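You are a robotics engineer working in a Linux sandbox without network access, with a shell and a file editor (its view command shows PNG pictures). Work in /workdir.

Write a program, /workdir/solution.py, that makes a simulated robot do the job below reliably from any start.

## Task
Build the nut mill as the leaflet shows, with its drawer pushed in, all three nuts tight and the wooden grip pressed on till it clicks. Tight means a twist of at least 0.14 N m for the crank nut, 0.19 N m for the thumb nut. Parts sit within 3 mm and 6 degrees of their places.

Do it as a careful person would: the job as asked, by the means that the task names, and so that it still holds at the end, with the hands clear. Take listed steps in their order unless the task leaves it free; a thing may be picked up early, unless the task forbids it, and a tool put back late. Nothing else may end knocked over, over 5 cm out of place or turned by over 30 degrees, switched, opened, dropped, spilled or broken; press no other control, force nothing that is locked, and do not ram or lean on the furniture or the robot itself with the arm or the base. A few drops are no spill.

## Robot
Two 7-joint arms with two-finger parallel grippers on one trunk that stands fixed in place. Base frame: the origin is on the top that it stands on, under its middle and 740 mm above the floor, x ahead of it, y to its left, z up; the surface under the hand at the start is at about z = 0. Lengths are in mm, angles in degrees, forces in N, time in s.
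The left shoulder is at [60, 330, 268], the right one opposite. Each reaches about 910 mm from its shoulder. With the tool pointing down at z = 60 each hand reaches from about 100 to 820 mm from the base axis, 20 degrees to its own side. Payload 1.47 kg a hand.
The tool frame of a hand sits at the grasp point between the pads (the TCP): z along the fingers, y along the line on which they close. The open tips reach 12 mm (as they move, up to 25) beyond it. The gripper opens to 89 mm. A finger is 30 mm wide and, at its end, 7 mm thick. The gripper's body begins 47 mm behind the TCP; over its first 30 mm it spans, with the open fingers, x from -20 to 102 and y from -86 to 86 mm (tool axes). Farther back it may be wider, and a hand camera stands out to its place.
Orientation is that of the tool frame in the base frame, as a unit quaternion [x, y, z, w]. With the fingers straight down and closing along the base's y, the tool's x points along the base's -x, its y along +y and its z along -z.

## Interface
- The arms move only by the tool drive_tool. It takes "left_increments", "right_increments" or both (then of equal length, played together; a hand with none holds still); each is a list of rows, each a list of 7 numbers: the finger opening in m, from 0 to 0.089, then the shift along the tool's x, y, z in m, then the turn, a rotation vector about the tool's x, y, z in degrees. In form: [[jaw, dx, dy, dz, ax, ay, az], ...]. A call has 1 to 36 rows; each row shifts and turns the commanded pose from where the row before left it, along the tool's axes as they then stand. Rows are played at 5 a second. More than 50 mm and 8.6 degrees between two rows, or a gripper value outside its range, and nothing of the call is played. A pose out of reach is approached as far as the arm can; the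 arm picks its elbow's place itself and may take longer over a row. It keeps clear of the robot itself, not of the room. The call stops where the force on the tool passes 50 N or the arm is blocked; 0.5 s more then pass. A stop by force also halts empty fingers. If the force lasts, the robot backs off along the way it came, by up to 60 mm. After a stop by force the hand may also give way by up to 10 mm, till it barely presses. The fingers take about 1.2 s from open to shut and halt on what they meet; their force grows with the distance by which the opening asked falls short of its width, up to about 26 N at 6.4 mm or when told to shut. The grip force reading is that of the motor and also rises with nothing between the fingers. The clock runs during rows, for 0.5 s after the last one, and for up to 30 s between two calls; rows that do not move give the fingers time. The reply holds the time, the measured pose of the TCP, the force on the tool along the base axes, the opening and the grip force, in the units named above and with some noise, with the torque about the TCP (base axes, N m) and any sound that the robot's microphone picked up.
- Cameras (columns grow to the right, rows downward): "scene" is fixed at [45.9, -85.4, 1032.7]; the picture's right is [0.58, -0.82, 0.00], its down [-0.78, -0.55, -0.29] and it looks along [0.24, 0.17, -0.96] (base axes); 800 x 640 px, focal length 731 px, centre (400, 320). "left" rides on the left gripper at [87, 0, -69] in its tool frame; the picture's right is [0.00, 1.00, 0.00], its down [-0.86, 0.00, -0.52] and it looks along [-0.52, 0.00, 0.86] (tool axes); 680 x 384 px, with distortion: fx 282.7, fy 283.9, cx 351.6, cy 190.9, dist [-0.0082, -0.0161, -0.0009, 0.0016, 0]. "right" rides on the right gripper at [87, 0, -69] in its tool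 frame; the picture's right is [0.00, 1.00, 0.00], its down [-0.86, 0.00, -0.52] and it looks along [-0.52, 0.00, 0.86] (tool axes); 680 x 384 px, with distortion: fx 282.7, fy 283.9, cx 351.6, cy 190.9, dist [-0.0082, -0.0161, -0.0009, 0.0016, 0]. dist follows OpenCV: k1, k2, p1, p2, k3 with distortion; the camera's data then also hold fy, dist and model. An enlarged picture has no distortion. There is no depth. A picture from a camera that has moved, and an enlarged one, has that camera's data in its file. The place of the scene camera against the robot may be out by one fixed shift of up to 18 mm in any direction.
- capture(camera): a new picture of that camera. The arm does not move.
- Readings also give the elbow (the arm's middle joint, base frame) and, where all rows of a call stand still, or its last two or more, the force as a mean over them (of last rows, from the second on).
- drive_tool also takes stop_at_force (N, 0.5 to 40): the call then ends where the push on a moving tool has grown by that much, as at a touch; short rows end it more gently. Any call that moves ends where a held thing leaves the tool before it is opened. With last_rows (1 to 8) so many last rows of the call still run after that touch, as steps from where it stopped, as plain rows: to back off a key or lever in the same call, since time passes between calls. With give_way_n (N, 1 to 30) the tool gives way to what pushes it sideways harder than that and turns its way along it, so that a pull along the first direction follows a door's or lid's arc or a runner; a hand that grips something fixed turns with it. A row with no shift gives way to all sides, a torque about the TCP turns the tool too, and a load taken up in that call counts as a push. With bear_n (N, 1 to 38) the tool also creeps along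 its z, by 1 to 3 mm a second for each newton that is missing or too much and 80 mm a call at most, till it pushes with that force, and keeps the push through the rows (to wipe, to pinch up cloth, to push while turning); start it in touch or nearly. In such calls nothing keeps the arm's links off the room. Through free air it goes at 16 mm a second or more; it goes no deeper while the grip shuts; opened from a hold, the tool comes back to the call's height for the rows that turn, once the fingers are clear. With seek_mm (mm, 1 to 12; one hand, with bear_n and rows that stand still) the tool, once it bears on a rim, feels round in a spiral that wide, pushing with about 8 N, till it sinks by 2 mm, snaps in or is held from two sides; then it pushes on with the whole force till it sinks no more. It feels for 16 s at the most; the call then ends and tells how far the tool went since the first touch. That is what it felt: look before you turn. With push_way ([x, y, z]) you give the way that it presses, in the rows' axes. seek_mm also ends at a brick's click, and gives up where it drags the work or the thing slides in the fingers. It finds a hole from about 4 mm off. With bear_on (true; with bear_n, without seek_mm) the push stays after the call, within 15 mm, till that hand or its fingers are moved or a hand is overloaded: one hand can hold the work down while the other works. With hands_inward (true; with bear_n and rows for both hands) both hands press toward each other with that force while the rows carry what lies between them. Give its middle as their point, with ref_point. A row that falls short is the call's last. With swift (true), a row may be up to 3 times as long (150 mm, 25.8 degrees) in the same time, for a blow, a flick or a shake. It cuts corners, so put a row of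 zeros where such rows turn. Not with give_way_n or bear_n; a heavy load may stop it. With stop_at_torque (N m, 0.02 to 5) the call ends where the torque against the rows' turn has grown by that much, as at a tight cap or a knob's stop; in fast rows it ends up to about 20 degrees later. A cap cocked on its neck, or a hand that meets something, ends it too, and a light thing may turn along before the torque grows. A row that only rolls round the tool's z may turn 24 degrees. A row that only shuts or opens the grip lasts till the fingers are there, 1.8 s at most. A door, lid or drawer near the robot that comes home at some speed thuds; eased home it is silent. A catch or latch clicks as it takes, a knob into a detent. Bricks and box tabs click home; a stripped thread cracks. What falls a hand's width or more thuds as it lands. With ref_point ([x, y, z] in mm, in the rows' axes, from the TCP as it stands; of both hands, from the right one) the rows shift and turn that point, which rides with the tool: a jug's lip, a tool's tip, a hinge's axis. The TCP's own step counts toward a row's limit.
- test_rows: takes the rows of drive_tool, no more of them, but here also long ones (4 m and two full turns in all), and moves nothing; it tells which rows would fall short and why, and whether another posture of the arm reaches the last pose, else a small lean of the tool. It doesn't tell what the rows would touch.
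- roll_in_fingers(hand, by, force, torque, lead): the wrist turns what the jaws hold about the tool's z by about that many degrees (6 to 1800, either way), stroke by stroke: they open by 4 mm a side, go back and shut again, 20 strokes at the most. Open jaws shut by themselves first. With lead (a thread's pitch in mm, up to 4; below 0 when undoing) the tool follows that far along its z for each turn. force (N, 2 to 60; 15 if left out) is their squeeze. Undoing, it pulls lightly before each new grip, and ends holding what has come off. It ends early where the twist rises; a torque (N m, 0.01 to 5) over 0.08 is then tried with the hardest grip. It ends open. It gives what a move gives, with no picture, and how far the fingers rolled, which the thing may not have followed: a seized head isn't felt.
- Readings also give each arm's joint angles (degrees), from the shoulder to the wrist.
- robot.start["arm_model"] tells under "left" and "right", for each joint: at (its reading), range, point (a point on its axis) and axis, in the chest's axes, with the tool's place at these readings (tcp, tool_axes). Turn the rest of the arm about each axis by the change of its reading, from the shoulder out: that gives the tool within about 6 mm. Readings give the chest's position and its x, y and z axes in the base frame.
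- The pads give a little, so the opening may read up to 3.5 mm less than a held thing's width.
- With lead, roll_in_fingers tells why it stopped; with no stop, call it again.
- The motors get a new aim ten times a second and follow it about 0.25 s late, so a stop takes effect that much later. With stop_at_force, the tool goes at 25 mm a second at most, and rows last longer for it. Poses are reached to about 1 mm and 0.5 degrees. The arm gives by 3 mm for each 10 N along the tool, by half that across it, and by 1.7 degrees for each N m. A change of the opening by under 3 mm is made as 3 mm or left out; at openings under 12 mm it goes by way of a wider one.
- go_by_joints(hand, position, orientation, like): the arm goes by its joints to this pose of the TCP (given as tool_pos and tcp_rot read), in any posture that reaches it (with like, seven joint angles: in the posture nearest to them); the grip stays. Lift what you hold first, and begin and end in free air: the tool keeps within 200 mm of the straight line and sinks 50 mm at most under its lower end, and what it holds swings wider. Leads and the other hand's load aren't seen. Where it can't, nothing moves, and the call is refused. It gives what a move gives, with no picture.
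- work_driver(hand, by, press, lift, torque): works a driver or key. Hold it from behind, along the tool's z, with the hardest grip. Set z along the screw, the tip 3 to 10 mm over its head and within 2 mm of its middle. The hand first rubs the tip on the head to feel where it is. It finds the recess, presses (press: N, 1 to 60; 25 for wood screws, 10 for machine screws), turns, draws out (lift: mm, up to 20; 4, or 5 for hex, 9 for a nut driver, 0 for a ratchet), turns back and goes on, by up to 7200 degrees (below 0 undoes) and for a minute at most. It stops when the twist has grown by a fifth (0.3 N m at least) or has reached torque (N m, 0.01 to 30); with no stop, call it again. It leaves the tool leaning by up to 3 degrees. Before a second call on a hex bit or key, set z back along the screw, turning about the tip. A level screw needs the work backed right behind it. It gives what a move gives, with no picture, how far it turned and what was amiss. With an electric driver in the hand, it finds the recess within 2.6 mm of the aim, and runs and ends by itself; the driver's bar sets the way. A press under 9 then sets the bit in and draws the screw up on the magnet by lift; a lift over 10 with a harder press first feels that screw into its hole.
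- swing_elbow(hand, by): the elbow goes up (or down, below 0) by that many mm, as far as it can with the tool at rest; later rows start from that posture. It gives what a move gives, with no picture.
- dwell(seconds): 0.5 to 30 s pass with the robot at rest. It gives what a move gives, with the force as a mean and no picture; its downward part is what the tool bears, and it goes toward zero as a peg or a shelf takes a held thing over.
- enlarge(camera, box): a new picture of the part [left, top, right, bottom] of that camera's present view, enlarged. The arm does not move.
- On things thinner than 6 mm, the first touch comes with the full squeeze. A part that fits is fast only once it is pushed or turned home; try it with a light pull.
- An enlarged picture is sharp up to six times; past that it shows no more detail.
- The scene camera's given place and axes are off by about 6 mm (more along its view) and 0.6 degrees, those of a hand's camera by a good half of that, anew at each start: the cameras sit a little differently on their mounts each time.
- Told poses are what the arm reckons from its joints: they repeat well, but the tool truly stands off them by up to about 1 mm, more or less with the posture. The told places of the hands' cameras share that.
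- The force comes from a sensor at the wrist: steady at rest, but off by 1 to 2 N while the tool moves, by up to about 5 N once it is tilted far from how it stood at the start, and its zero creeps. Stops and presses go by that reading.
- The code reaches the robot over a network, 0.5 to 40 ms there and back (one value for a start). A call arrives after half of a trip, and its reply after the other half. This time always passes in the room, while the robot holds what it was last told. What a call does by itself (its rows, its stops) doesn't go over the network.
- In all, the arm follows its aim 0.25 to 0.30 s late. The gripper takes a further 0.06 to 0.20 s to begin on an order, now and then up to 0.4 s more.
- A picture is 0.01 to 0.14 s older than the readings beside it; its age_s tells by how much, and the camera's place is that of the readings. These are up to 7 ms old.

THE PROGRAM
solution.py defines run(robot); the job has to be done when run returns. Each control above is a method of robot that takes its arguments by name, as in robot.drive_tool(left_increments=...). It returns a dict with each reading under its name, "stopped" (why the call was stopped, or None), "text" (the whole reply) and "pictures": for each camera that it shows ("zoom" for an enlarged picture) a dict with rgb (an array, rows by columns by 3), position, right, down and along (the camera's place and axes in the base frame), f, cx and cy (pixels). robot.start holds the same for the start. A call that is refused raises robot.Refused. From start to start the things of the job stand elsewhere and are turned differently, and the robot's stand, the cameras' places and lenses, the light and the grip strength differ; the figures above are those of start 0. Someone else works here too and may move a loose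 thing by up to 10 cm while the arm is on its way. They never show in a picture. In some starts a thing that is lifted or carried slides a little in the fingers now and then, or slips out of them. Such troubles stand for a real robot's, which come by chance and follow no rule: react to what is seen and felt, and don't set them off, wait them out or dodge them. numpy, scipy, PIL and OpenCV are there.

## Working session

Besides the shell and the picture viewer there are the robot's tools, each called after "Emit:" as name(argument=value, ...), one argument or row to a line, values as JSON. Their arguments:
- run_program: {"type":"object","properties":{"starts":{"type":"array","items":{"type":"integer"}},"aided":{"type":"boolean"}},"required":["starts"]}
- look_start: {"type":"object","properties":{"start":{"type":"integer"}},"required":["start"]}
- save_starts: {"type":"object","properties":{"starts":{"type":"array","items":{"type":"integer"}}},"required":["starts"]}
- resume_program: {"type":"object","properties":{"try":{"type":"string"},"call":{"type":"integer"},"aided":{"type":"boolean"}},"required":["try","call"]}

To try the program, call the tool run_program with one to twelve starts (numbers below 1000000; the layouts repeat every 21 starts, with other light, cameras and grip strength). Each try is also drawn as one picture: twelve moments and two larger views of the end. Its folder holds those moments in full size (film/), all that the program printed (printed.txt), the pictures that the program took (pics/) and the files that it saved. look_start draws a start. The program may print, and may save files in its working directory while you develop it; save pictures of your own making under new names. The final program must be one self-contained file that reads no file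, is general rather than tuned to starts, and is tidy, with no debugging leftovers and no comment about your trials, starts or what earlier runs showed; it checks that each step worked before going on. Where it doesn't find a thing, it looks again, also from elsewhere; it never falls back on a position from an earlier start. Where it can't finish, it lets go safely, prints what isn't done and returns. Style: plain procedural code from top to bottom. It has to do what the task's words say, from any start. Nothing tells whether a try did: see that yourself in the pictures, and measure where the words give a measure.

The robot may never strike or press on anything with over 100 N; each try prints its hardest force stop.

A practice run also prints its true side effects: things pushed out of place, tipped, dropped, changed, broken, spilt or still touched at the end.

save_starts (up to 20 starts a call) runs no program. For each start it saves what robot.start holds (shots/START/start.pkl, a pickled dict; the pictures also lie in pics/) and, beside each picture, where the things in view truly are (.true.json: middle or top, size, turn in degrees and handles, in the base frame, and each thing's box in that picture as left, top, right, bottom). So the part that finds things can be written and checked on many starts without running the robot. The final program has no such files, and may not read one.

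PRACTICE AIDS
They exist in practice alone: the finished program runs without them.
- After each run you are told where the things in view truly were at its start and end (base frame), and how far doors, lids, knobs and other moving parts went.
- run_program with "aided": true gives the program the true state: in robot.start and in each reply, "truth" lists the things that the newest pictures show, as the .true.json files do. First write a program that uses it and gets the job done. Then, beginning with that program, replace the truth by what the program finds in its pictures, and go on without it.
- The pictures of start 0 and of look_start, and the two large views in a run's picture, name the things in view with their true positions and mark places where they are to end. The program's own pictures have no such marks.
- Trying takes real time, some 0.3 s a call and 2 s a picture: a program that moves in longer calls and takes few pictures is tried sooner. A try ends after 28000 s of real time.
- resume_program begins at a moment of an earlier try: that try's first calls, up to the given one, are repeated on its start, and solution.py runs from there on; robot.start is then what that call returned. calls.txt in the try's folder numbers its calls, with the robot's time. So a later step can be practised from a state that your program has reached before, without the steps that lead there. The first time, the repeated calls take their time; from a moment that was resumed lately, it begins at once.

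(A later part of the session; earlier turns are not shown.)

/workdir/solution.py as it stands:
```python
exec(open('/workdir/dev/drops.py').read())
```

```bash
cd /workdir; cat src/80_steps.py
```

```text
# ---------------------------------------------------------------------------------------------
# The steps of the leaflet
# ---------------------------------------------------------------------------------------------

# For each part: where its foot ends in the mill's axes, the height of what it has to pass over,
# and what it is aimed at.
SEATS = {
    'drawer': ((0, -19.5, 10), 85, 'body'),
    'ring': ((0, 0, 63.9), 70, 'body'),
    'shaft': ((0, 0, 57), 88, 'body'),
    'hopper': ((0, 0, 70), 181, 'ring'),
    'spacer 1': ((-POST_X, 0, 64), 146, 'post'),
    'spacer 2': ((POST_X, 0, 64), 146, 'post'),
    'bar': ((0, 0, 124), 181, 'body'),
    'thumb nut 1': ((-POST_X, 0, 134), 146, 'post'),
    'thumb nut 2': ((POST_X, 0, 134), 146, 'post'),
    'bush': ((0, 0, 134), 181, 'tip'),
    'collar': ((0, 0, 144), 181, 'tip'),
    'crank': ((0, 0, 159.5), 181, 'tip'),
    'crank nut': ((0, 0, 170), 181, 'tip'),
    'grip': ((CRANK_THROW, 0, 169), 192, 'pin'),
}
# The things that those guides belong to.
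OWNERS = {'body': 'body', 'ring': 'ring', 'post': 'body', 'tip': 'shaft', 'pin': 'crank'}
# How far above its seat the hand lets a part go: spacers slide the last of the way, beside the
# hopper's rim, and nuts are screwed down.
LET_GO_ABOVE = {'spacer': 13, 'thumb nut': 10, 'crank nut': 7, 'grip': 1}
# The thread's pitch and the twist that a nut is tightened with.
THREADS = {'thumb nut': (1.25, 0.3), 'crank nut': (1.0, 0.23)}
STROKE = 150
NUT_GAPE = 35
CRANK_YAW = -45
REGRIPS = 5
# Shifts and turns that are tried in turn where a part does not go down.
NUDGES = ((0, 0, 0), (0.9, 0, 12), (-0.9, 0, -12), (0, 0.9, 24), (0, -0.9, -24), (0, 0, 36), (0, 0, -36), (0, 0, 45))


def note_built(work, name, pose):
    work['things'][name] = {'on': 'body', 'seat': inverse(pose_of(work, 'body')) @ pose, 'doubt': 0}


def slide_in(work, hand):
    """Carries the held drawer into the slot, as far as the fingers can go; tells whether it got there."""
    before, inside = (pose_of(work, 'body') @ pose @ hold_on(work, 'drawer') for pose in DRAWER_WAY)
    if push_to(work, hand, before, 4) > 2:
        rise(work, hand, 60)
        if has_slid(work, hand, 'drawer'):
            return False
        raise RuntimeError('something lies before the slot')
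    for aside in (0, 1.2, -1.2, 2.4, -2.4):
        shift = pose_of(work, 'body')[:3, 0] * aside
        settle(work, hand, shifted(before, shift))
        if has_slid(work, hand, 'drawer'):
            rise(work, hand, 60)
            return False
        short = push_to(work, hand, shifted(inside, shift), 6)
        show(work, hand, 'drawer short %.1f' % short)
        if short < 8:
            return True
        go_straight(work, hand, shifted(before, shift), 8)
    raise RuntimeError('the drawer does not enter the slot')


def insert_drawer(work):
    hand = work['builder']
    site_mill(work)
    mill, cloud = pose_of(work, 'body'), obstacles(work, ['drawer'])

    def suits(hold):
        return drawer_hold_suits(work, mill, hold, cloud)

    for _ in range(REGRIPS):
        fetch(work, 'drawer', suits)
        way = [mill @ pose @ hold_on(work, 'drawer') for pose in DRAWER_WAY]
        if not carry_over(work, hand, 'drawer', [shifted(way[0], 75 * UP), *way]):
            raise RuntimeError('there is no way to carry the drawer')
        if not has_slid(work, hand, 'drawer') and slide_in(work, hand):
            return let_go(work, hand, 'drawer', pose_of(work, 'drawer'))
        set_down(work, hand, 'drawer', suits)
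    raise RuntimeError('the drawer keeps sliding in the fingers')


def push_drawer(work):
    """Pushes the drawer home by its knob."""
    hand = work['builder']
    for force in (5, 8):
        mill, cloud = pose_of(work, 'body'), obstacles(work)
        work['jaw'][hand] = 0
        starts = [start for y in (-160, -138) for start in ranked(pushing_poses(y), lambda pose: awkwardness(work, hand, mill @ pose, 0, cloud, 50))]
        start = next((pose for pose in starts if travel(work, hand, shifted(mill @ pose, 45 * UP), [mill @ pose])), None)
        if start is None or push_to(work, hand, mill @ start, 4) > 3:
            del work['things']['drawer']
            raise RuntimeError('the fingers do not get before the drawer')
        home = shifted(start, (0, -86 - start[1, 3], 0))
        push_to(work, hand, mill @ home, force)
        show(work, hand, 'pushed ' + P(inverse(mill) @ tool_pose(work, hand)))
        go_straight(work, hand, mill @ shifted(home, (0, -26, 0)), 8)
        note_built(work, 'drawer', mill @ pose_at(SEATS['drawer'][0]))
        rise(work, hand, 100)
        set_jaw(work, hand, 60)
        expect(work, hand, 'body', 5, 2.5)
        if not measure(work, hand, 'drawer', 8):
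            break
        log('   drawer at', P(work['things']['drawer']['seat']))
        if abs(work['things']['drawer']['seat'][1, 3] - SEATS['drawer'][0][1]) < 2:
            return
    del work['things']['drawer']
    raise RuntimeError('the drawer is not seen all the way in')


def in_slot(work):
    """Whether the drawer has entered its slot; one that is seen nowhere is looked for there."""
    if 'drawer' not in work['things']:
        return True
    pose = inverse(pose_of(work, 'body')) @ pose_of(work, 'drawer')
    return abs(pose[0, 3]) < 8 and -112 < pose[1, 3] < 0 and abs(yaw_of(pose)) < 15


def fit_drawer(work):
    if not in_slot(work):
        insert_drawer(work)
    note_built(work, 'drawer', pose_of(work, 'body') @ DRAWER_WAY[1])
    push_drawer(work)
    work['kept free'] = np.zeros((0, 4))


def base_for(work, name):
    """The axes that the part's seat is told in, as far as they are known now."""
    owner = pose_of(work, OWNERS[SEATS[name][2]])
    return flat_pose(*owner[:2, 3], 0, yaw_of(owner))


def seats_for(work, name):
    """The poses in which the part may sit."""
    yaws = {'bar': (0, 180), 'crank': (0, 90, 180, 270)}.get(name, ANY_WAY)
    return [base_for(work, name) @ flat_pose(*SEATS[name][0], yaw) for yaw in yaws]


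def guide_of(work, name):
    """The shape and the pose of what the part is aimed at, and the things that may hide it."""
    place, _, guide = SEATS[name]
    if guide == 'body':
        return form_of(work, 'body'), pose_of(work, 'body'), neighbours(work, 'body')
    others = [(shape_of(other), pose_of(work, other)) for other in (*riders(work, 'body'), name) if other != OWNERS[guide]]
    return SHAPES[guide], pose_of(work, OWNERS[guide]) @ flat_pose(place[0] * (guide == 'post'), 0), others


def peek_poses(work, hand, name, over):
    """Poses near the given one from which the hand's camera sees the guide past the held part, the best first."""
    form, pose, others = guide_of(work, name)
    fingers, in_hand = shape(finger_blocks(opening_of(work, hand))), work['things'][name]['in hand']
    others, cloud = [thing for thing in others if thing[0] is not shape_of(name)], obstacles(work)

    def cost(tool):
        view = dict(camera_of(work, hand, tool), screens=[(fingers, tool), (shape_of(name), tool @ in_hand)])
        shown = len(visible_edges(form, pose, view, others)[0]) + 1
        strain = awkwardness(work, hand, tool, opening_of(work, hand), cloud, load=load_of(work, hand))
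        # The crank sags, so the height of its pin is in doubt.
        slant = angle_between(view['pose'][:3, 3] - middle_of(form, pose), UP) * (name == 'grip')
        return np.linalg.norm(tool[:3, 3] - over[:3, 3]) / 130 - np.log(shown) + strain / 5 + slant / 15

    ahead = np.cross(UP, over[:3, 1])
    return ranked([shifted(over, up * UP + aside * over[:3, 1] - back * ahead)
                   for up in (6, 40, 95) for aside in (0, 30, -30) for back in (0, 60, 120)], cost)


def aim(work, hand, name):
    """Measures where the part has to go."""
    guide = SEATS[name][2]
    if guide == 'body':
        return expect(work, hand, guide, 4, 2.5)
    form, rough, others = guide_of(work, name)
    reach, swing = 8 if guide == 'pin' else 4, 20 * (name == 'crank')
    views = [look(work, hand, corners(form, rough, reach + 5))]
    pose, match = find_near(form, rough, views, reach, swing, others, LEVEL_PLAY * (1, 1, 1, 1, 1, swing / 10))
    log('   aim', guide, P(pose), 'moved', (pose - rough)[:3, 3], '%.1f' % wrap(yaw_of(pose) - yaw_of(rough)), '%.2f' % match)
    if match < 0.2:
        raise RuntimeError(f'the {OWNERS[guide]} is not where it was')
    note_pose(work, OWNERS[guide], pose @ inverse(rough) @ pose_of(work, OWNERS[guide]))


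def carry_over(work, hand, name, way):
    """Brings the held part to the first pose of its way, and measures its guide; tells whether it could."""
    if not any(travel(work, hand, pose, way) for pose in peek_poses(work, hand, name, way[0])[:2]):
        return False
    log('   peek', way[0][:3, :3].T @ (tool_pose(work, hand) - way[0])[:3, 3])
    aim(work, hand, name)
    return travel(work, hand, way[0], way[1:])


def lower_onto(work, hand, name, seat, height):
    """Lowers the held part, feeling for its seat; gives the seat, or None if the part has to be gripped anew."""
    low, cloud, clear = LET_GO_ABOVE.get(kind_of(name), 0), obstacles(work), seat[2, 3] + height
    for x, y, yaw in NUDGES if name == 'crank' else NUDGES[:5]:
        turn, slid = turned((0, 0, yaw * (name == 'crank'))), has_slid(work, hand, name)
        goal = seat @ pose_at((x, y, low)) @ turn @ hold_on(work, name)
        if slid and ('nut' in name or not fits(work, hand, goal, opening_of(work, hand) + 9, cloud)):
            break
        settle(work, hand, shifted(goal, (height - low) * UP))
        short = push_to(work, hand, shifted(goal, -2 * UP * (kind_of(name) != 'spacer')), 4 if 'nut' in name or name == 'grip' else 7) - 2
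        show(work, hand, 'down %s short %.1f' % (name, short))
        if short < 2:
            return seat @ turn
        height = low + short + 3
        rise(work, hand, 3)
    rise(work, hand, clear - pose_of(work, name)[2, 3])
    return None


def stroke_from(pose):
    """The poses through which the tool turns in a stroke at a nut."""
    return [pose @ turned((0, 0, angle)) for angle in (0, STROKE / 2, STROKE)]


def put_on(work, name):
    """Fetches a part and lowers it onto its seat, still holding it; gives the seat."""
    hand, ((_, _, z), top, _) = work['builder'], SEATS[name]
    low, height = LET_GO_ABOVE.get(kind_of(name), 0), top + 10 - z
    cloud = obstacles(work, [name])

    def at_seat(seat, hold):
        return stroke_from(shifted(seat @ hold, low * UP))[:3 if 'nut' in name else 1]

    def cost(seat, hold):
        later = min(fork_cost(work, 'pin', seat, cloud), 10) if name == 'crank' else 0
        return later + max(awkwardness(work, hand, pose, gape_for(name, hold), cloud, height - low) for pose in at_seat(seat, hold))

    def suits(hold):
        return hold[2, 0] > -0.1 and any(np.isfinite(cost(seat, hold)) for seat in seats_for(work, name))

    for _ in range(REGRIPS):
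        fetch(work, name, suits)
        work['tried'].add(name)
        hold, base = hold_on(work, name), base_for(work, name)
        for seat in ranked(seats_for(work, name), partial(cost, hold=hold))[:6]:
            if carry_over(work, hand, name, [shifted(seat @ hold, height * UP), *at_seat(seat, hold)]):
                reached = lower_onto(work, hand, name, base_for(work, name) @ inverse(base) @ seat, height)
                if reached is not None:
                    return reached
                break
        set_down(work, hand, name, suits)
    raise RuntimeError(f'the {name} does not get to its seat')


def seen_seated(work, hand, name, seat):
    """The part's pose on or above its seat, if the hand's camera shows it there."""
    form, others = shape_of(name), things_near(work, seat[:3, 3], name)
    views = [look(work, hand, corners(form, seat, 12))]
    shifts = [z * UP + aside * tool_pose(work, hand)[:3, 1] for z in np.arange(-3, 14, 0.5) for aside in np.arange(-2, 2.1, 0.5)]
    pose = sweep(form, [seat], views, np.array(shifts), 0.7, others)[0]
    play = np.array([0.3, 0.3, 1, 4, 4, 4] if name == 'crank' else [0.3, 0.3, 1, 0, 0, 0])
    pose, match = fit(form, pose, views, play, others=others)
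    log('   seated', name, (pose - seat)[:3, 3], 'tilt %.1f' % tilt_of(pose), '%.2f' % match, '%.2f' % colour_match(kind_of(name), pose, views))
    return pose if match * colour_match(kind_of(name), pose, views) > 0.2 else None


def find_on_mill(work, name, seats):
    """Looks for the part on those seats, from where the builder is and then from other sides."""
    hand = work['builder']
    out = bearing(pose_of(work, 'body')[:3, 3] - work['shoulder'][hand])
    for roll in (None, 0, 100, -100):
        for seat in seats:
            if roll is None or go_to_see(work, hand, corners(shape_of(name), seat), out + roll, (0, 0, 60)):
                pose = seen_seated(work, hand, name, seat)
                if pose is not None:
                    return pose
    work['things'].pop(name, None)
    raise RuntimeError(f'the {name} is not to be seen')


def lost_on_the_way(work, name):
    """Whether the part has been in the builder's hand and is now seen nowhere on the table."""
    return name in work['tried'] and name not in work['things']


def fit_part(work, name):
    hand = work['builder']
    if name == 'grip':
        work['heard'] = ''
        find_crank(work)
        note_pose(work, 'crank', flat_pose(*pose_of(work, 'crank')[:2, 3], 158, yaw_of(pose_of(work, 'crank'))))
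    seats = seats_for(work, name)[:4 if name == 'crank' else 1]
    if not lost_on_the_way(work, name):
        seats = [put_on(work, name)]
        let_go(work, hand, name, seats[0])
    pose = find_on_mill(work, name, seats)
    if pose[2, 3] > seats[0][2, 3] + 2.5:
        note_pose(work, name, pose)
        raise RuntimeError(f'the {name} stands too high')
    note_built(work, name, pose if name == 'crank' else seats[0])


def fork(work, part, opening):
    """Sets the helper's fingers on both sides of the crank's pin or grip and shuts them to that opening, if it can."""
    helper, cloud = other_hand(work['builder']), obstacles(work, ['crank', 'grip'])
    work['jaw'][helper] = FORKS[part][-1]
    for _, pose in forks(work, part, pose_of(work, 'crank'), cloud):
        if travel(work, helper, pose @ pose_at((0, 0, -50)), [pose]):
            settle(work, helper, pose @ pose_at((0, 0, -40)), 0.5)
            short = push_to(work, helper, pose, 4)
            show(work, helper, 'fork short %.1f' % short)
            if short < 6:
                set_jaw(work, helper, opening)
                return True
            go_straight(work, helper, pose @ pose_at((0, 0, -50)))
    return False


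def unfork(work, part):
    helper = other_hand(work['builder'])
    set_jaw(work, helper, FORKS[part][-1])
    go_straight(work, helper, tool_pose(work, helper) @ pose_at((0, 0, -50)))
    park(work, helper)


def screw_down(work, name):
    """Turns the nut under the builder's fingers till it is tight."""
    hand, (pitch, torque) = work['builder'], THREADS[kind_of(name)]
    start, lowest = tool_pose(work, hand), (pose_of(work, name) @ upright_holds(name, 0)[0])[2, 3]
    for _ in range(32):
        stopped = call(work, 'roll_in_fingers', hand=hand, by=STROKE, lead=pitch, torque=torque)['stopped']
        work['jaw'][hand] = opening_of(work, hand)
        show(work, hand, 'rolled %s' % joints_of(work, hand))
        if stopped:
            break
        start[2, 3] = max(tool_pose(work, hand)[2, 3], lowest)
        settle(work, hand, start, 0.6)
    pose = seen_seated(work, hand, name, pose_of(work, name))
    if pose is None:
        del work['things'][name]
        raise RuntimeError(f'the {name} is not seen on its thread')
    if 'rose to the torque' not in (stopped or '') or pose[2, 3] > SEATS[name][0][2] + 2:
        raise RuntimeError(f'the {name} does not get down and tight')


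def find_crank(work):
    """Looks which way the crank points."""
    hand, form, others = work['builder'], SHAPES['crank'], neighbours(work, 'crank')
    hub = pose_of(work, 'crank')[:3, 3]
    out, circle = bearing(hub - work['shoulder'][hand]), hub + rim(95, 20)[:, :3]
    for roll in (0, 100, -100):
        if go_to_see(work, hand, circle, out + roll, (-50, 0, 80)):
            views = [look(work, hand, circle)]
            poses = [flat_pose(*hub, yaw) @ turned((0, sag, 0)) for yaw in range(0, 360, 3) for sag in (0, 6)]
            pose = sweep(form, poses, views, level_grid(3, 1.5), 1.5, others)[0]
            pose, match = fit(form, pose, views, np.array([0.5, 0.5, 0.5, 1, 1, 2]), others=others)
            log('   crank', P(pose), '%.2f' % match)
            if match * colour_match('crank', pose, views) > 0.2:
                turn = flat_pose(*hub, yaw_of(pose)) @ inverse(flat_pose(*hub, yaw_of(pose_of(work, 'crank'))))
                for name in ('shaft', 'grip') if built(work, 'grip') else ('shaft',):
                    note_pose(work, name, turn @ pose_of(work, name))
                return note_pose(work, 'crank', pose)
    raise RuntimeError('the crank is not to be seen')


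def turn_crank(work, turn):
    """Turns the crank by its grip, or by its pin as long as that is bare."""
    hand, crank = work['builder'], pose_of(work, 'crank')
    tips, width = (188, 26) if built(work, 'grip') else (174, 8)
    spots = [carry(flat_pose(*crank[:2, 3], 0, yaw_of(crank) + angle), (CRANK_THROW, 0, tips))
             for angle in np.linspace(0, turn, int(abs(turn) / 4) + 2)]
    cloud, opening = obstacles(work, ['grip', 'crank']), width + 12
    arcs = [[holding_pose(spot, width, heading, 0) for spot in spots] for heading in ANY_WAY]
    work['jaw'][hand] = opening
    for arc in ranked(arcs, lambda arc: max(awkwardness(work, hand, pose, opening, cloud) for pose in arc[::4] + arc[-1:]))[:4]:
        if travel(work, hand, shifted(arc[0], 45 * UP), arc[::4] + arc[-1:]):
            if push_to(work, hand, arc[0], 4) > 3:
                raise RuntimeError('something is in the way of the fingers at the crank')
            set_jaw(work, hand, 0)
            drive(work, hand, [shifted(pose, 2 * UP) for pose in arc[1:] + arc[-1:]], stop_at_force=12)
            show(work, hand, 'turned %.0f' % turn)
            set_jaw(work, hand, opening)
            rise(work, hand, 50)
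            return find_crank(work)
    raise RuntimeError('there is no way to turn the crank')


def ready_crank(work, part):
    """Turns the crank to where the helper can get at its pin or grip, unless it stands well and has not been tried there."""
    find_crank(work)
    cloud, crank = obstacles(work, ['crank', 'grip', *loose_parts(work)]), pose_of(work, 'crank')

    def cost(turn):
        bother = abs(turn) / 200 if turn else 3 if (part, 'forked') in work['tried'] else -2.5
        return fork_cost(work, part, flat_pose(*crank[:2, 3], 0, yaw_of(crank) + turn), cloud) + bother

    turn = min(sorted(range(-180, 180, 20), key=abs), key=cost)
    work['tried'].add((part, 'forked'))
    if turn:
        turn_crank(work, turn)


def return_to_nut(work, name):
    """Sets the open fingers round a nut that stands on its thread."""
    hand = work['builder']
    strokes, cloud = [stroke_from(pose_of(work, name) @ hold) for hold in upright_holds(name, 0)], obstacles(work, [name])
    work['jaw'][hand] = NUT_GAPE
    strokes = ranked(strokes, lambda stroke: max(awkwardness(work, hand, pose, NUT_GAPE, cloud, 45) for pose in stroke))
    if not any(travel(work, hand, shifted(stroke[0], 45 * UP), stroke) for stroke in strokes[:4]):
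        raise RuntimeError(f'there is no way to the {name}')
    push_to(work, hand, shifted(tool_pose(work, hand), -41 * UP), 4)


def fit_nut(work, name):
    hand = work['builder']
    if lost_on_the_way(work, name):
        seats = seats_for(work, name)[:1]
        find_on_mill(work, name, seats)
        note_built(work, name, seats[0])
    if name == 'crank nut':
        ready_crank(work, 'pin')
    if built(work, name):
        return_to_nut(work, name)
    else:
        note_built(work, name, put_on(work, name))
    try:
        if name == 'crank nut' and not fork(work, 'pin', 13):
            raise RuntimeError('the crank cannot be held')
        screw_down(work, name)
    finally:
        set_jaw(work, hand, NUT_GAPE)
        rise(work, hand, 45)
        if name == 'crank nut' and opening_of(work, other_hand(hand)) < 20:
            unfork(work, 'pin')


def press_from_above(work, force):
    """Presses on the grip's head with the shut fingers; the arm and the crank give a good way under that."""
    hand, cloud = work['builder'], obstacles(work, ['grip'])
    poses = [holding_pose((*pose_of(work, 'grip')[:2, 3], 194), 0, heading, 0) for heading in ANY_WAY]
    work['jaw'][hand] = 0
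    for pose in ranked(poses, lambda pose: awkwardness(work, hand, pose, 0, cloud, 40))[:4]:
        if travel(work, hand, shifted(pose, 34 * UP), [pose]):
            short = push_to(work, hand, shifted(pose, -force * UP), force)
            show(work, hand, 'pressed %.1f' % short)
            return rise(work, hand, 40)


def press_grip(work):
    """Squeezes the grip onto its pin, with a finger under the crank; if that brings no click, presses it from above."""
    ready_crank(work, 'grip')
    park(work, work['builder'])
    if fork(work, 'grip', 0):
        call(work, 'dwell', seconds=1.5)
        show(work, other_hand(work['builder']), 'pinched')
        unfork(work, 'grip')
    for force in (18, 32):
        if 'snap' not in work['heard']:
            press_from_above(work, force)
    if 'snap' not in work['heard']:
        point_crank(work)
        raise RuntimeError('the grip does not click')


def point_crank(work):
    """Turns the crank to where the leaflet shows it."""
    find_crank(work)
    for _ in range(4):
        turn = wrap(yaw_of(pose_of(work, 'body')) + CRANK_YAW - yaw_of(pose_of(work, 'crank')))
        if abs(turn) < 2:
            return
        turn_crank(work, turn)
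    raise RuntimeError('the crank does not stay where it is turned to')


STEPS = [('fitting the drawer', fit_drawer)]
STEPS += [(f'fitting the {name}', partial(fit_nut if 'nut' in name else fit_part, name=name)) for name in PARTS[1:]]
STEPS += [('pressing the grip on', press_grip), ('turning the crank to its place', point_crank)]


def make_safe(work):
    """Lifts the hands clear, and leaves what they hold on the table."""
    for hand in HANDS:
        if tool_pose(work, hand)[2, 3] < 250:
            push_to(work, hand, shifted(tool_pose(work, hand), 70 * UP), 15)
    for hand in HANDS:
        name = held_by(work, hand)
        if name:
            has_slid(work, hand, name)
            set_down(work, hand, name)


def attempt(work, step, *arguments):
    """Does a step and tells whether it worked."""
    try:
        step(work, *arguments)
        return True
    except Exception as mishap:
        print(f'At {work["readings"]["time"]:.0f} s: {mishap}.')
        log('MISHAP', mishap if isinstance(mishap, RuntimeError) else traceback.format_exc())
        checkpoint(work, 'mishap%d' % work['calls'])
        return False


def run(robot):
    work, done, tries = begin(robot), 0, 0
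    while done < len(STEPS) and tries < 5:
        tries += 1
        if attempt(work, survey):
            while done < len(STEPS) and attempt(work, STEPS[done][1]):
                done, tries = done + 1, 1
                checkpoint(work, 'step%d' % done)
        attempt(work, make_safe)
    for hand in HANDS:
        attempt(work, park, hand)
    print('Not done: ' + ', '.join(what for what, _ in STEPS[done:]) if done < len(STEPS) else 'The nut mill is built.')
```

```bash
cd /workdir; cat dev/rig.py dev/drops.py dev/t14.py dev/t15.py dev/dry.py dev/sv.py dev/l.sh
```

```text
"""Dev rig: loads src/*.py into one namespace, logs calls, keeps views, checkpoints."""
import os
for _v in ('OMP_NUM_THREADS','OPENBLAS_NUM_THREADS'): os.environ[_v]='1'
import resource, glob, pickle, time, sys, traceback
for _f in sorted(glob.glob('/workdir/src/[0-9]*.py')): exec(compile(open(_f).read(), _f, 'exec'))
cv2.setNumThreads(1)
np.set_printoptions(precision=1, suppress=True, linewidth=200)
LOG = None
def log(*a):
    global LOG
    if LOG is None: LOG = open('log.txt', 'a', buffering=1)
    print(*a, file=LOG)
_call, _look, _look_wide, _attempt = call, look, look_wide, attempt
T0 = time.time(); CAP = 3300
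def call(work, control, **k):
    if time.time() - T0 > CAP: raise SystemExit('real time cap')
    r = _call(work, control, **k); work['calls'] = work.get('calls', 0) + 1
    if r.get('truth') and control == 'enlarge': work['truth'] = r['truth']
    if control == 'test_rows' and 'every row' not in r['text']: log('   test_rows:', r['text'][:200].replace('\n', ' '))
    for l in r['text'].split('\n'):
        if control not in ('test_rows', 'enlarge', 'capture') and not l.startswith(('left_', 'right_', 'chest', 'time', 'stops so far', 'head pan', 'hardest press', 'fingers rolled', 'strokes', 'left joints', 'right joints')) and l.strip() and ('changed by as much' not in l or k.get('stop_at_force', 0) > 10): log('   #%d %s:' % (work['calls'], control), l[:230])
    return r
def keep(work, v, tag=''):
    v['id'] = work['calls']; os.makedirs('views', exist_ok=True)
    jpg = cv2.imencode('.jpg', v['rgb'], [cv2.IMWRITE_JPEG_QUALITY, 96, cv2.IMWRITE_JPEG_SAMPLING_FACTOR, cv2.IMWRITE_JPEG_SAMPLING_FACTOR_444])[1]
    pickle.dump(dict(view=dict(v, rgb=jpg), things=work['things'], lens=work['lens'], readings={k: x for k, x in work['readings'].items() if k.endswith(('pos', 'rot', 'opening'))}), open('views/%04d%s.pkl' % (work['calls'], tag), 'wb'))
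    return v
def load_view(f):
    d = pickle.load(open(f, 'rb')); d['view']['rgb'] = cv2.imdecode(d['view']['rgb'], 1); return d
def look(work, hand, points): return keep(work, _look(work, hand, points))
def look_wide(work, hand): return keep(work, _look_wide(work, hand), 'w')
def truth_of(work, name):
    f, p = shape_of(name), pose_of(work, name); lo, hi = extent(f, p); m = (lo + hi) / 2
    c = [np.array(o['centre']) - m for o in work.get('truth', ()) if KINDS.get(o['name']) == kind_of(name)]
    h = work['things'][name].get('hand'); A = tool_pose(work, h)[:3, :3] if h else np.eye(3)
    return 'true %s' % (A.T @ min(c, key=np.linalg.norm)) if c else ''
def attempt(work, step, *a):
    log('STEP', getattr(step, '__name__', None) or step.keywords['name'], work.get('calls', 0), 'MB', resource.getrusage(0).ru_maxrss // 1024)
    try: return _attempt(work, step, *a)
    except BaseException:
        log(traceback.format_exc()); checkpoint(work, 'crash'); raise
def show(work, hand, tag=''):
    r = work['readings']; p = tool_pose(work, hand)
    log('#%d' % work.get('calls', 0), tag, 't%.0f' % r['time'], p[:3, 3], 'h%.0f' % bearing(p[:3, 0]), 'F', r[hand + '_wrist_force'], 'op', r[hand + '_opening'], 'cpu%.0f' % time.process_time())
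def P(p): return '%s y%.1f t%.1f' % (p[:3, 3], bearing(p[:3, 0]), angle_between(p[:3, 2], (0, 0, 1)))
def checkpoint(work, tag):
    os.makedirs('state', exist_ok=True)
    d = {k: v for k, v in work.items() if k != 'robot'}; d['readings'] = {k: v for k, v in work['readings'].items() if k != 'pictures'}
    pics = {h: dict(p, rgb=p['rgb'].shape) for h, p in work['robot'].start['pictures'].items()}
    pickle.dump((d, pics), open('state/%s.pkl' % tag, 'wb'))
    log('CHECKPOINT', tag, 'call', work.get('calls', 0))
class _R:
    class Refused(Exception): pass
def restore(robot, run, tag):
    work, pics = pickle.load(open('/workdir/runs/%s/state/%s.pkl' % (run, tag), 'rb'))
    pics = {h: dict(p, rgb=np.zeros(p['rgb'], 'u1')) for h, p in pics.items()}
    if robot is None:
        robot = _R(); robot.start = work['readings']; robot.test_rows = lambda **k: {'text': 'every row is in reach'}
    robot.start['pictures'] = pics
    return dict(work, robot=robot, readings=robot.start)
def draw(v, items, s=1.5, gain=1.5, others=()):
    im = cv2.resize(np.clip(v['rgb'][:, :, ::-1] * float(gain), 0, 255).astype('u1'), None, fx=s, fy=s, interpolation=cv2.INTER_CUBIC)
    for i, (form, pose) in enumerate(items):
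        for p in visible_edges(form, pose, v, [*others, *items[:i], *items[i + 1:]])[1]:
            cv2.circle(im, tuple(np.round(((p + .5) * s - .5) * 16).astype(int)), 16, [(0, 0, 255), (0, 255, 0), (255, 0, 255)][i % 3], -1, cv2.LINE_AA, 4)
    return im
KINDS = {'mill body': 'body', 'meal drawer': 'drawer', 'burr ring': 'ring', 'cone shaft': 'shaft', 'brass hopper': 'hopper', 'bridge bar': 'bar', 'nylon bush': 'bush', 'knurled collar': 'collar', 'crank arm': 'crank', 'long spacer': 'spacer', 'wooden grip': 'grip', 'crank nut': 'crank nut', 'thumb nut': 'thumb nut', 'parts board': 'board'}
"""data collection: drop parts, then photograph them"""
exec(open('/workdir/dev/rig.py').read().replace('/workdir/src/','/workdir/dev/src_drops/'))
CAP=2100
_c2=call
def call(work,control,**k):
    r=_c2(work,control,**k)
    if control=='enlarge':
        for o in r.get('truth') or ():
            if o['name'] in KINDS and 'centre' in o:
                T=work.setdefault('all',[]); T[:]=[t for t in T if not(t['name']==o['name'] and np.linalg.norm(np.subtract(t['centre'],o['centre']))<6)]+[o]
    return r
def drop(work,name,dice):
    for hand in (work['builder'],other_hand(work['builder'])):
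        if take(work,hand,name,(0,15,-15,30),lambda h:True): break
    else: raise RuntimeError('cannot take')
    p=tool_pose(work,hand); u=dice.uniform(); xy=p[:2,3]+dice.uniform(-40,40,2); z=p[2,3]+dice.uniform(0,130)
    if u<0.3 and name not in ON_BOARD: xy=pose_of(work,'board')[:2,3]+dice.uniform(-50,50,2); z+=30
    elif u<0.38 and name not in ('drawer','hopper'): xy=carry(pose_of(work,'body'),(dice.uniform(-45,45),dice.uniform(-45,45),0))[:2]; z=max(z,200)+(80 if name=='shaft' else 0)
    tilt=dice.uniform(-1,1,3)*(12,35 if dice.uniform()<.6 else 8,20)
    goal=pose_at((*xy,z),p[:3,:3]@spin(tilt)); move=np.append(dice.uniform(-15,15,2),8)
    if not travel(work,hand,goal,[shifted(goal,move*3)]): log('   drop in place'); goal=tool_pose(work,hand)
    del work['things'][name]
    rows=rows_through(work,hand,[shifted(goal,move*t/2) for t in range(1,7)])
    for r in rows: r[0]=min(opening_of(work,hand)+14,89)/1000
    work['jaw'][hand]=rows[0][0]*1000
    call(work,'drive_tool',**{hand+'_increments':rows}); log('DROPPED',name,P(goal))
    park(work,hand)
def near(work,o,tag):
    c=np.array(o['centre']); r=max(o['size'])/2+22; box=c+np.array([(x,y,z) for x in(-r,r) for y in(-r,r) for z in(-12,25)]); vs=[]
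    for hand in sorted(HANDS,key=lambda h:np.linalg.norm(c-work['shoulder'][h])):
        out=bearing(c-work['shoulder'][hand]); park(work,other_hand(hand))
        if not held_by(work,hand): work['jaw'][hand]=WIDEST
        for roll,ahead in ((0,20),(110,20),(-110,20),(0,100),(60,-30),(-60,-30)):
            if len(vs)<3 and go_to_see(work,hand,box,out+roll,(ahead,0,55)): vs.append(look(work,hand,box)['id'])
        if len(vs)>1: break
    work.setdefault('near',[]).append((tag,o,vs)); log('NEAR',o,vs)
def run(robot):
    work=begin(robot); dice=np.random.default_rng(int(os.getcwd().split('start')[-1]))
    attempt(work,survey); checkpoint(work,'survey')
    names=['bar','shaft']+list(dice.permutation([n for n in PARTS if n not in ON_BOARD]))
    for k,group in enumerate((names[:5],names[5:10],names[10:])):
        work['all']=[]; before=dict(work['things']); gone=[]
        for name in group:
            name=str(name)
            if name in work['things']:
                attempt(work,drop,name,dice); attempt(work,make_safe)
                if name not in work['things']: gone.append(name)
        work['all']=[]; first=work['calls']; checkpoint(work,'before%d'%k)
        ok=attempt(work,survey); work['tour']=(first,work['calls']); work['gone']=gone; T=list(work['all']); work['near']=[]
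        checkpoint(work,'after%d'%k)
        for name in gone:
            if name in work['things']: log('SEEN',name,P(pose_of(work,name)))
            stay=[middle_of(shape_of(n),pose_of({**work,'things':before},n)) for n in before if kind_of(n)==kind_of(name) and n not in gone]
            for o in T:
                if KINDS[o['name']]==kind_of(name) and all(np.linalg.norm(s-o['centre'])>8 for s in stay) and not any(o is n[1] for n in work['near']): attempt(work,near,o,name)
        work['all']=T; checkpoint(work,'near%d'%k)
exec(open('/workdir/dev/rig.py').read())
for d in sorted(glob.glob('/workdir/runs/042_start*')):
    run=d.split('/')[-1]
    for k in range(3):
        if not os.path.exists(d+'/state/near%d.pkl'%k): continue
        w=restore(None,run,'near%d'%k)
        for name,o,vs in w['near']:
            same=[(np.linalg.norm(middle_of(shape_of(n),pose_of(w,n))-o['centre']),n) for n in w['things'] if kind_of(n)==kind_of(name)]
            e,n=min(same,default=(999,None))
            print(run[-2:],k,'%-12s'%name,o['centre'],'tilt',o.get('tilt'),'z',o.get('foot_top_z'),vs,'| err %.0f'%e,'tilt %.0f'%tilt_of(pose_of(w,n)) if n else '')
        print('      gone w/o truth:',[g for g in w['gone'] if not any(kind_of(g)==kind_of(x[0]) for x in w['near'])])
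"""colour classes on fallen parts in wide views"""
exec(open('/workdir/dev/rig.py').read())
sys.path.insert(0,'/workdir/dev'); from mont import mont
ims=[]
pal=np.array([(200,150,100),(255,255,255),(0,160,0),(0,0,255),(40,90,160),(0,220,255),(0,0,0)],'u1')
for run,k in (('042_start54',0),('042_start48',0),('042_start49',0),('042_start47',0)):
    w=restore(None,run,'near%d'%k); o=w['near'][0][1]; a,b=w['tour']
    V=[load_view(f)['view'] for f in sorted(glob.glob('/workdir/runs/%s/views/*w.pkl'%run)) if a<int(f[-9:-5])<=b]
    for v in best_views(V,SHAPES['shaft'],np.array(o['centre'])*(1,1,0),[])[:3]:
        v=cropped(v,o['centre']+level_grid(70,10))
        ims.append(np.hstack([np.clip(v['rgb'][:,:,::-1]*1.4,0,255).astype('u1'),pal[colours(v)]]))
mont(ims,'/workdir/dev/m.png',3,560,1)
"""dry.py run tag [seed] : runs the planning with a fake robot and perfect sight"""
exec(open('/workdir/dev/rig.py').read())
OUT=[]
def log(*a): OUT.append(' '.join(map(str,a)))
def checkpoint(work,tag):
    if tag.startswith('mishap'):
        d = {k: v for k, v in work.items() if k != 'robot'}
        pics = {h: dict(p, rgb=p['rgb'].shape) for h, p in work['robot'].start['pictures'].items()}
        os.makedirs('/workdir/runs/dry/state',exist_ok=True); pickle.dump((d,pics),open('/workdir/runs/dry/state/%s.pkl'%TAG,'wb'))
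class Fake:
    class Refused(Exception): pass
    def __init__(s,work):
        s.w=work; s.start=work['robot'].start; s.j={h:joints_of(work,h) for h in HANDS}; s.o={h:opening_of(work,h) for h in HANDS}; s.t=0; s.n=0
    def reply(s,text='',stopped=None):
        r=dict(text=text,stopped=stopped,time=s.t)
        for h in HANDS:
            p=arm_at(s.w,h,[s.j[h]])[0][0]
            r.update({h+'_tool_pos':p[:3,3],h+'_tcp_rot':Rotation.from_matrix(p[:3,:3]).as_quat(),h+'_opening':s.o[h],h+'_joint angles':s.j[h],h+'_wrist_force':0,h+'_elbow':arm_at(s.w,h,[s.j[h]])[1][0][0,:3]})
        return r
    def play(s,h,rows):
        p=arm_at(s.w,h,[s.j[h]])[0][0]; ps=[]
        for r in rows: p=p@pose_at(np.array(r[1:4])*1000,spin(r[4:])); ps.append(p)
        js=followed(s.w,h,s.j[h],ps+ps[-1:]); lo,hi=s.w['ranges'][h].T
        return js,((js>=lo-1)&(js<=hi+1)).all() and np.abs(arm_at(s.w,h,js[-1:])[0][0]-p).max()<1
    def drive_tool(s,**k):
        h='left' if 'left_increments' in k else 'right'; rows=k[h+'_increments']; js,ok=s.play(h,rows)
        for r in rows: assert np.linalg.norm(r[1:4])<=.05 and np.linalg.norm(r[4:])<=8.6 and 0<=r[0]<=.089
        if not ok: log('!! limit',h,js[0],js[-1])
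        s.j[h]=js[-1]; s.t+=.5+.2*len(rows); n=held_by(s.w,h); jaw=rows[-1][0]*1000
        s.o[h]=max(jaw,min(gape_for(n,hold_on(s.w,n))-9,85)) if n else jaw
        return s.reply('heard: snap' if k.get('stop_at_force',0)==16 else '')
    def test_rows(s,**k):
        h='left' if 'left_increments' in k else 'right'
        return dict(text='every row is in reach' if s.play(h,k[h+'_increments'])[1] else 'short')
    def go_by_joints(s,hand,position,like,orientation):
        s.t+=.5+np.abs(np.array(like)-s.j[hand]).max()/45; s.j[hand]=np.array(like); return s.reply()
    def roll_in_fingers(s,hand,by,lead,torque):
        s.drive_tool(**{hand+'_increments':[[.038,0,0,lead/2400/20,0,0,by/20]]*20}); s.n+=1
        g=wall_gaps(s.w,hand,s.j[hand],[])[0]
        if g<8: log('!! roll near wall',g)
        return s.reply(stopped='rose to the torque' if s.n%2==0 else None)
def measure(work,hand,name,*a): note_pose(work,name,pose_of(work,name)); return True
def note_held(*a): pass
def has_slid(*a): return False
def aim(*a): pass
def seen_seated(work,hand,name,seat): return seat
def survey(work): pass
def look(*a): return None
_turn=turn_crank; TURN=[0]
def turn_crank(work,turn): TURN[0]=turn; log('turn',turn); _turn(work,turn)
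def find_crank(work):
    hand=work['builder']; hub = pose_of(work, 'crank')[:3, 3]
    out, circle = bearing(hub - work['shoulder'][hand]), hub + rim(95, 20)[:, :3]
    if not any(go_to_see(work, hand, circle, out + roll, (-50, 0, 80)) for roll in (0, 100, -100)): raise RuntimeError('cannot see crank')
    turn=flat_pose(*hub,TURN[0])@inverse(flat_pose(*hub,0)); TURN[0]=0
    for n in ('crank','grip'):
        if built(work,n): note_pose(work,n,turn@pose_of(work,n))
if __name__=='__main__':
    RUN,CK=sys.argv[1:3]; TAG=RUN
    work=restore(None,RUN,CK); work.setdefault('tried',set())
    for b in ('arm base 1','arm base 2'): work['things'][b]['doubt']=9
    work['robot']=Fake(work); work['readings']=work['robot'].reply()
    done=next(i for i,n in enumerate([*PARTS,None]) if n is None or not built(work,n))
    miss=[n for n in PARTS if n not in work['things']]
    attempt(work,make_safe); tries=0; slow=[]
    while done<len(STEPS) and tries<2:
        t=time.process_time(); ok=attempt(work,STEPS[done][1]); t=time.process_time()-t
        if t>15: slow.append('%s %.0f'%(STEPS[done][0][12:],t))
        if ok: done+=1; tries=0
        else: tries+=1; attempt(work,make_safe)
    for h in HANDS: attempt(work,park,h)
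    os.makedirs('/workdir/dev/dry',exist_ok=True); open('/workdir/dev/dry/%s.txt'%RUN,'w').write('\n'.join(OUT)+'\n')
    print(RUN,'OK' if done==len(STEPS) else 'FAILED '+STEPS[done][0],'missing',miss,'sim %.0f cpu %.0f'%(work['robot'].t,time.process_time()),'moved',[l.split()[3] for l in OUT if 'set down' in l and l[0]=='#'],'drags',sum('dragged' in l for l in OUT),'noroute',sum('no route' in l for l in OUT),'slow',slow,[l[:90] for l in OUT if l.startswith(('!!','   WALL'))][:3])
"""sv.py run : replays the first survey on saved views"""
exec(open('/workdir/dev/rig.py').read())
OUT=[]
def log(*a): OUT.append(' '.join(map(str,a)))
run=sys.argv[1]; ref=restore(None,run,'survey'); work=restore(None,run,'survey')
D=[load_view(f) for f in sorted(glob.glob('/workdir/runs/%s/views/*.pkl'%run))]
wide=[d['view'] for d in D if d['view']['rgb'].shape[0]>500]; close=[d['view'] for d in D if d['view']['rgb'].shape[0]<500]
work.update(things=D[0]['things'],lens=D[0]['lens'],builder=None,clutter=np.zeros((0,4)))
def tour(work): return wide
def fly_round(work,hand): return close[:5]
def find_front(work,hand): pass
def check_offers(work,offers): log('OFFERS',[(k,round(s,2)) for s,_,k in offers if missing_part(work,k)])
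def find_table(*a): pass
survey(work)
err={n:min(gap_between(pose_of(work,n),pose_of(ref,m)) for m in ref['things'] if kind_of(m)==kind_of(n)) for n in work['things'] if any(kind_of(m)==kind_of(n) for m in ref['things'])}
print(run,[l[9:] for l in OUT if 'found b' in l and 'bush' not in l],P(pose_of(work,'body')),'missing',[n for n in PARTS if n not in work['things']],{n:round(float(e),1) for n,e in err.items() if e>1},'lens',[work['lens'][h][:3,3]-ref['lens'][h][:3,3] for h in HANDS],'cpu %.0f'%time.process_time())
#!/bin/bash
# l.sh RUN 'start pattern' lines [width]
grep -v '^ *File\|~~\|\^\^\|no route\|refused\|CHECKPOINT' /workdir/runs/$1/log.txt | grep -m1 -A$3 "$2" | cut -c1-${4:-170}
```

```bash
cd /workdir; echo "exec(open('/workdir/dev/rig.py').read())" > solution.py; python dev/t14.py 2>&1 | cut -c1-150 | grep -v "gone w/o truth: \[\]"
```

```text
43 0 shaft        [447.0, 38.0, 71.0] tilt 98 z [42.0, 99.0] [226, 228, 232] | err 999 
43 0 crank nut    [511.0, -468.0, 9.0] tilt 180 z [0.0, 18.0] [237, 240, 244] | err 0 tilt 0
43 0 hopper       [518.0, 252.0, 33.0] tilt 75 z [-30.0, 97.0] [248, 251, 255] | err 1 tilt 73
43 1 bush         [412.0, 72.0, 69.0] tilt 0 z [64.0, 74.0] [422, 425, 429] | err 999 
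43 1 grip         [344.0, -282.0, 12.0] tilt 79 z [-10.0, 33.0] [435, 437, 441] | err 1 tilt 82
43 1 collar       [498.0, 83.0, 13.0] tilt 90 z [-6.0, 32.0] [446, 450, 454] | err 2 tilt 90
43 1 ring         [392.0, 447.0, 12.0] tilt 0 z [0.0, 24.0] [459, 461] | err 1 tilt 0
43 2 spacer 2     [489.0, -42.0, 10.0] tilt 90 z [0.0, 19.0] [661, 663, 665] | err 448 tilt 90
43 2 spacer 2     [435.0, 400.0, 10.0] tilt 90 z [-4.0, 23.0] [671, 673, 675] | err 2 tilt 90
43 2 thumb nut 2  [70.0, -147.0, 9.0] tilt 0 z [0.0, 18.0] [681, 684, 686] | err 4 tilt 0
43 2 drawer       [447.0, -115.0, 32.0] tilt 14 z [0.0, 63.0] [692, 694, 697] | err 999 
46 0 shaft        [476.0, 285.0, 33.0] tilt 79 z [4.0, 61.0] [268, 270, 272] | err 999 
46 0 ring         [550.0, 198.0, 16.0] tilt 170 z [-2.0, 34.0] [275, 279, 283] | err 4 tilt 180
46 0 collar       [230.0, 368.0, 8.0] tilt 0 z [0.0, 15.0] [288, 291, 293] | err 1 tilt 0
46 0 crank        [510.0, 134.0, 22.0] tilt 8 z [0.0, 44.0] [297, 299, 301] | err 1 tilt 9
46 1 hopper       [508.0, 262.0, 54.0] tilt 54 z [-10.0, 117.0] [520, 522, 524] | err 999 
46 1 thumb nut 2  [207.0, 523.0, 9.0] tilt 0 z [0.0, 18.0] [529, 531, 533] | err 1 tilt 0
46 1 spacer 2     [491.0, 625.0, 30.0] tilt 0 z [0.0, 60.0] [538, 540, 544] | err 1 tilt 0
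46 1 drawer       [242.0, 614.0, 19.0] tilt 180 z [0.0, 38.0] [549, 551, 553] | err 1 tilt 0
46 1 grip         [462.0, 491.0, 76.0] tilt 80 z [55.0, 97.0] [557, 559, 563] | err 999 
46 2 thumb nut 1  [288.0, 465.0, 9.0] tilt 0 z [0.0, 18.0] [797, 799, 801] | err 1 tilt 0
46 2 crank nut    [460.0, 201.0, 37.0] tilt 0 z [28.0, 46.0] [805, 807, 809] | err 559 tilt 0
46 2 spacer 1     [197.0, 696.0, 10.0] tilt 90 z [-4.0, 23.0] [813, 815, 817] | err 303 tilt 0
47 0 shaft        [365.0, 650.0, 9.0] tilt 96 z [-15.0, 34.0] [266, 268, 270] | err 999 
47 0 drawer       [476.0, 323.0, 28.0] tilt 7 z [3.0, 54.0] [274, 276, 280] | err 769 tilt 90
47 0 collar       [264.0, 197.0, 8.0] tilt 180 z [0.0, 15.0] [285, 287, 289] | err 1 tilt 0
47 0 thumb nut 1  [298.0, 262.0, 9.0] tilt 180 z [0.0, 18.0] [293, 295, 297] | err 1 tilt 0
      gone w/o truth: ['bush', 'crank nut', 'ring', 'hopper', 'grip']
      gone w/o truth: ['spacer 1', 'spacer 2', 'crank', 'thumb nut 2']
48 0 shaft        [496.0, 225.0, 13.0] tilt 100 z [-17.0, 43.0] [276, 278, 280] | err 999 
48 0 collar       [638.0, 91.0, 8.0] tilt 0 z [0.0, 15.0] [285, 287, 300] | err 1 tilt 0
48 0 hopper       [391.0, 511.0, 34.0] tilt 74 z [-26.0, 94.0] [317, 319, 321] | err 2 tilt 73
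48 0 spacer 1     [217.0, 235.0, 10.0] tilt 90 z [-3.0, 22.0] [327, 330, 332] | err 1 tilt 90
48 1 spacer 2     [353.0, 241.0, 10.0] tilt 90 z [-4.0, 23.0] [554, 556, 561] | err 8 tilt 90
48 1 thumb nut 1  [532.0, 84.0, 9.0] tilt 180 z [0.0, 18.0] [566, 568, 572] | err 1 tilt 0
48 1 grip         [506.0, 78.0, 13.0] tilt 85 z [-7.0, 33.0] [576, 578, 582] | err 1 tilt 82
48 1 ring         [321.0, 339.0, 17.0] tilt 15 z [-2.0, 37.0] [587, 591, 593] | err 999 
48 2 bush         [464.0, 89.0, 13.0] tilt 0 z [8.0, 18.0] [781, 784, 789] | err 307 tilt 90
48 2 crank nut    [468.0, 164.0, 17.0] tilt 0 z [8.0, 26.0] [793, 795, 799] | err 999 
48 2 drawer       [277.0, 594.0, 19.0] tilt 0 z [0.0, 38.0] [804, 806, 808] | err 1 tilt 0
48 2 crank        [268.0, 187.0, 7.0] tilt 165 z [-21.0, 34.0] [813, 815, 817] | err 22 tilt 15
49 0 shaft        [478.0, 162.0, 18.0] tilt 105 z [-17.0, 53.0] [261, 265, 269] | err 999 
49 0 bush         [243.0, 400.0, 10.0] tilt 28 z [-2.0, 22.0] [273, 277, 279] | err 5 tilt 0
49 0 thumb nut 1  [410.0, 538.0, 9.0] tilt 0 z [0.0, 18.0] [284, 286, 288] | err 1 tilt 0
49 0 thumb nut 1  [235.0, 370.0, 9.0] tilt 180 z [0.0, 18.0] [293, 296, 298] | err 1 tilt 0
49 1 spacer 1     [437.0, 673.0, 10.0] tilt 90 z [-3.0, 22.0] [512, 514, 516] | err 1 tilt 90
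49 1 spacer 1     [456.0, 555.0, 10.0] tilt 90 z [-4.0, 23.0] [519, 521, 525] | err 6 tilt 90
49 1 ring         [392.0, 374.0, 12.0] tilt 0 z [0.0, 24.0] [529, 531, 533] | err 0 tilt 0
49 1 collar       [221.0, 180.0, 13.0] tilt 90 z [-6.0, 32.0] [538, 540, 542] | err 1 tilt 90
49 1 hopper       [429.0, 95.0, 39.0] tilt 83 z [-22.0, 101.0] [546, 548, 552] | err 999 
49 2 crank nut    [415.0, 184.0, 21.0] tilt 131 z [5.0, 37.0] [722, 724, 726] | err 999 
49 2 grip         [307.0, 35.0, 20.0] tilt 0 z [0.0, 40.0] [729, 731, 733] | err 1 tilt 0
49 2 drawer       [575.0, 718.0, 19.0] tilt 0 z [0.0, 38.0] [746, 748, 760] | err 4 tilt 180
50 0 shaft        [506.0, -144.0, 13.0] tilt 100 z [-17.0, 43.0] [241, 243, 247] | err 999 
50 0 crank nut    [211.0, -18.0, 9.0] tilt 0 z [0.0, 18.0] [252, 254, 256] | err 0 tilt 0
50 0 spacer 2     [431.0, 239.0, 15.0] tilt 101 z [-4.0, 34.0] [262, 265, 268] | err 5 tilt 90
50 1 spacer 1     [348.0, 256.0, 10.0] tilt 90 z [0.0, 19.0] [457, 459, 461] | err 2 tilt 90
50 1 hopper       [547.0, 348.0, 26.0] tilt 0 z [0.0, 52.0] [466, 468, 470] | err 2 tilt 0
50 1 ring         [342.0, 360.0, 12.0] tilt 0 z [0.0, 24.0] [475, 477, 479] | err 0 tilt 0
50 1 grip         [505.0, -22.0, 12.0] tilt 81 z [-7.0, 31.0] [484, 486, 490] | err 1 tilt 82
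50 1 collar       [349.0, 46.0, 77.0] tilt 90 z [60.0, 95.0] [497, 499, 502] | err 999 
50 2 drawer       [394.0, -170.0, 44.0] tilt 17 z [18.0, 71.0] [687, 689, 691] | err 999 
50 2 crank        [306.0, 71.0, 80.0] tilt 0 z [64.0, 96.0] [697, 699, 701] | err 999 
50 2 thumb nut 2  [516.0, -166.0, 9.0] tilt 180 z [0.0, 18.0] [706, 708, 712] | err 1 tilt 0
50 2 thumb nut 2  [253.0, -204.0, 9.0] tilt 0 z [0.0, 18.0] [717, 719, 721] | err 2 tilt 0
54 0 shaft        [537.0, 698.0, 9.0] tilt 96 z [-15.0, 34.0] [273, 277, 281] | err 999 
54 0 drawer       [139.0, 656.0, 19.0] tilt 0 z [0.0, 38.0] [286, 288, 290] | err 2 tilt 0
54 0 grip         [325.0, 293.0, 12.0] tilt 83 z [-6.0, 30.0] [295, 297, 299] | err 1 tilt 82
54 0 thumb nut 2  [186.0, 110.0, 9.0] tilt 180 z [0.0, 18.0] [303, 305, 307] | err 4 tilt 0
54 1 spacer 1     [303.0, 564.0, 10.0] tilt 90 z [-3.0, 22.0] [511, 513, 515] | err 0 tilt 90
54 1 hopper       [519.0, 190.0, 39.0] tilt 83 z [-21.0, 99.0] [520, 524, 528] | err 999 
54 1 crank nut    [117.0, 204.0, 11.0] tilt 90 z [-2.0, 24.0] [534, 538] | err 2 tilt 0
54 1 bush         [200.0, 479.0, 5.0] tilt 0 z [0.0, 10.0] [543, 545, 548] | err 1 tilt 0
54 1 crank        [229.0, 338.0, 16.0] tilt 0 z [0.0, 32.0] [551, 553, 555] | err 2 tilt 1
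54 2 spacer 2     [288.0, 471.0, 10.0] tilt 90 z [-3.0, 22.0] [766, 768, 770] | err 12 tilt 90
54 2 spacer 2     [416.0, 186.0, 24.0] tilt 76 z [4.0, 45.0] [774, 776, 778] | err 320 tilt 90
54 2 ring         [417.0, 441.0, 80.0] tilt 12 z [62.0, 99.0] [782, 784, 788] | err 999 
54 2 thumb nut 1  [177.0, 306.0, 9.0] tilt 180 z [0.0, 18.0] [792, 795] | err 4 tilt 0
55 0 shaft        [490.0, -143.0, 73.0] tilt 0 z [11.0, 135.0] [239, 241, 243] | err 999 
55 0 ring         [396.0, -42.0, 12.0] tilt 0 z [0.0, 24.0] [247, 249, 251] | err 1 tilt 0
55 0 crank        [270.0, -42.0, 16.0] tilt 0 z [0.0, 32.0] [255, 257, 259] | err 2 tilt 0
55 1 hopper       [448.0, 209.0, 26.0] tilt 180 z [0.0, 52.0] [474, 476, 478] | err 1 tilt 180
55 1 spacer 1     [463.0, -11.0, 10.0] tilt 90 z [-4.0, 23.0] [484, 486, 488] | err 1 tilt 90
55 1 spacer 1     [430.0, 91.0, 30.0] tilt 0 z [0.0, 60.0] [495, 497, 499] | err 0 tilt 0
55 1 bush         [373.0, -203.0, 5.0] tilt 180 z [0.0, 10.0] [505, 507, 511] | err 999 
55 1 drawer       [372.0, -205.0, 28.0] tilt 159 z [0.0, 55.0] [515, 517, 519] | err 10 tilt 180
55 2 collar       [364.0, 8.0, 13.0] tilt 90 z [0.0, 27.0] [751, 753, 755] | err 2 tilt 90
55 2 grip         [369.0, -66.0, 12.0] tilt 86 z [-5.0, 29.0] [762, 764, 766] | err 1 tilt 82
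55 2 thumb nut 1  [421.0, -172.0, 17.0] tilt 180 z [8.0, 26.0] [770, 772, 774] | err 340 tilt 0
55 2 crank nut    [423.0, -196.0, 27.0] tilt 0 z [18.0, 36.0] [778, 780, 784] | err 999 
```

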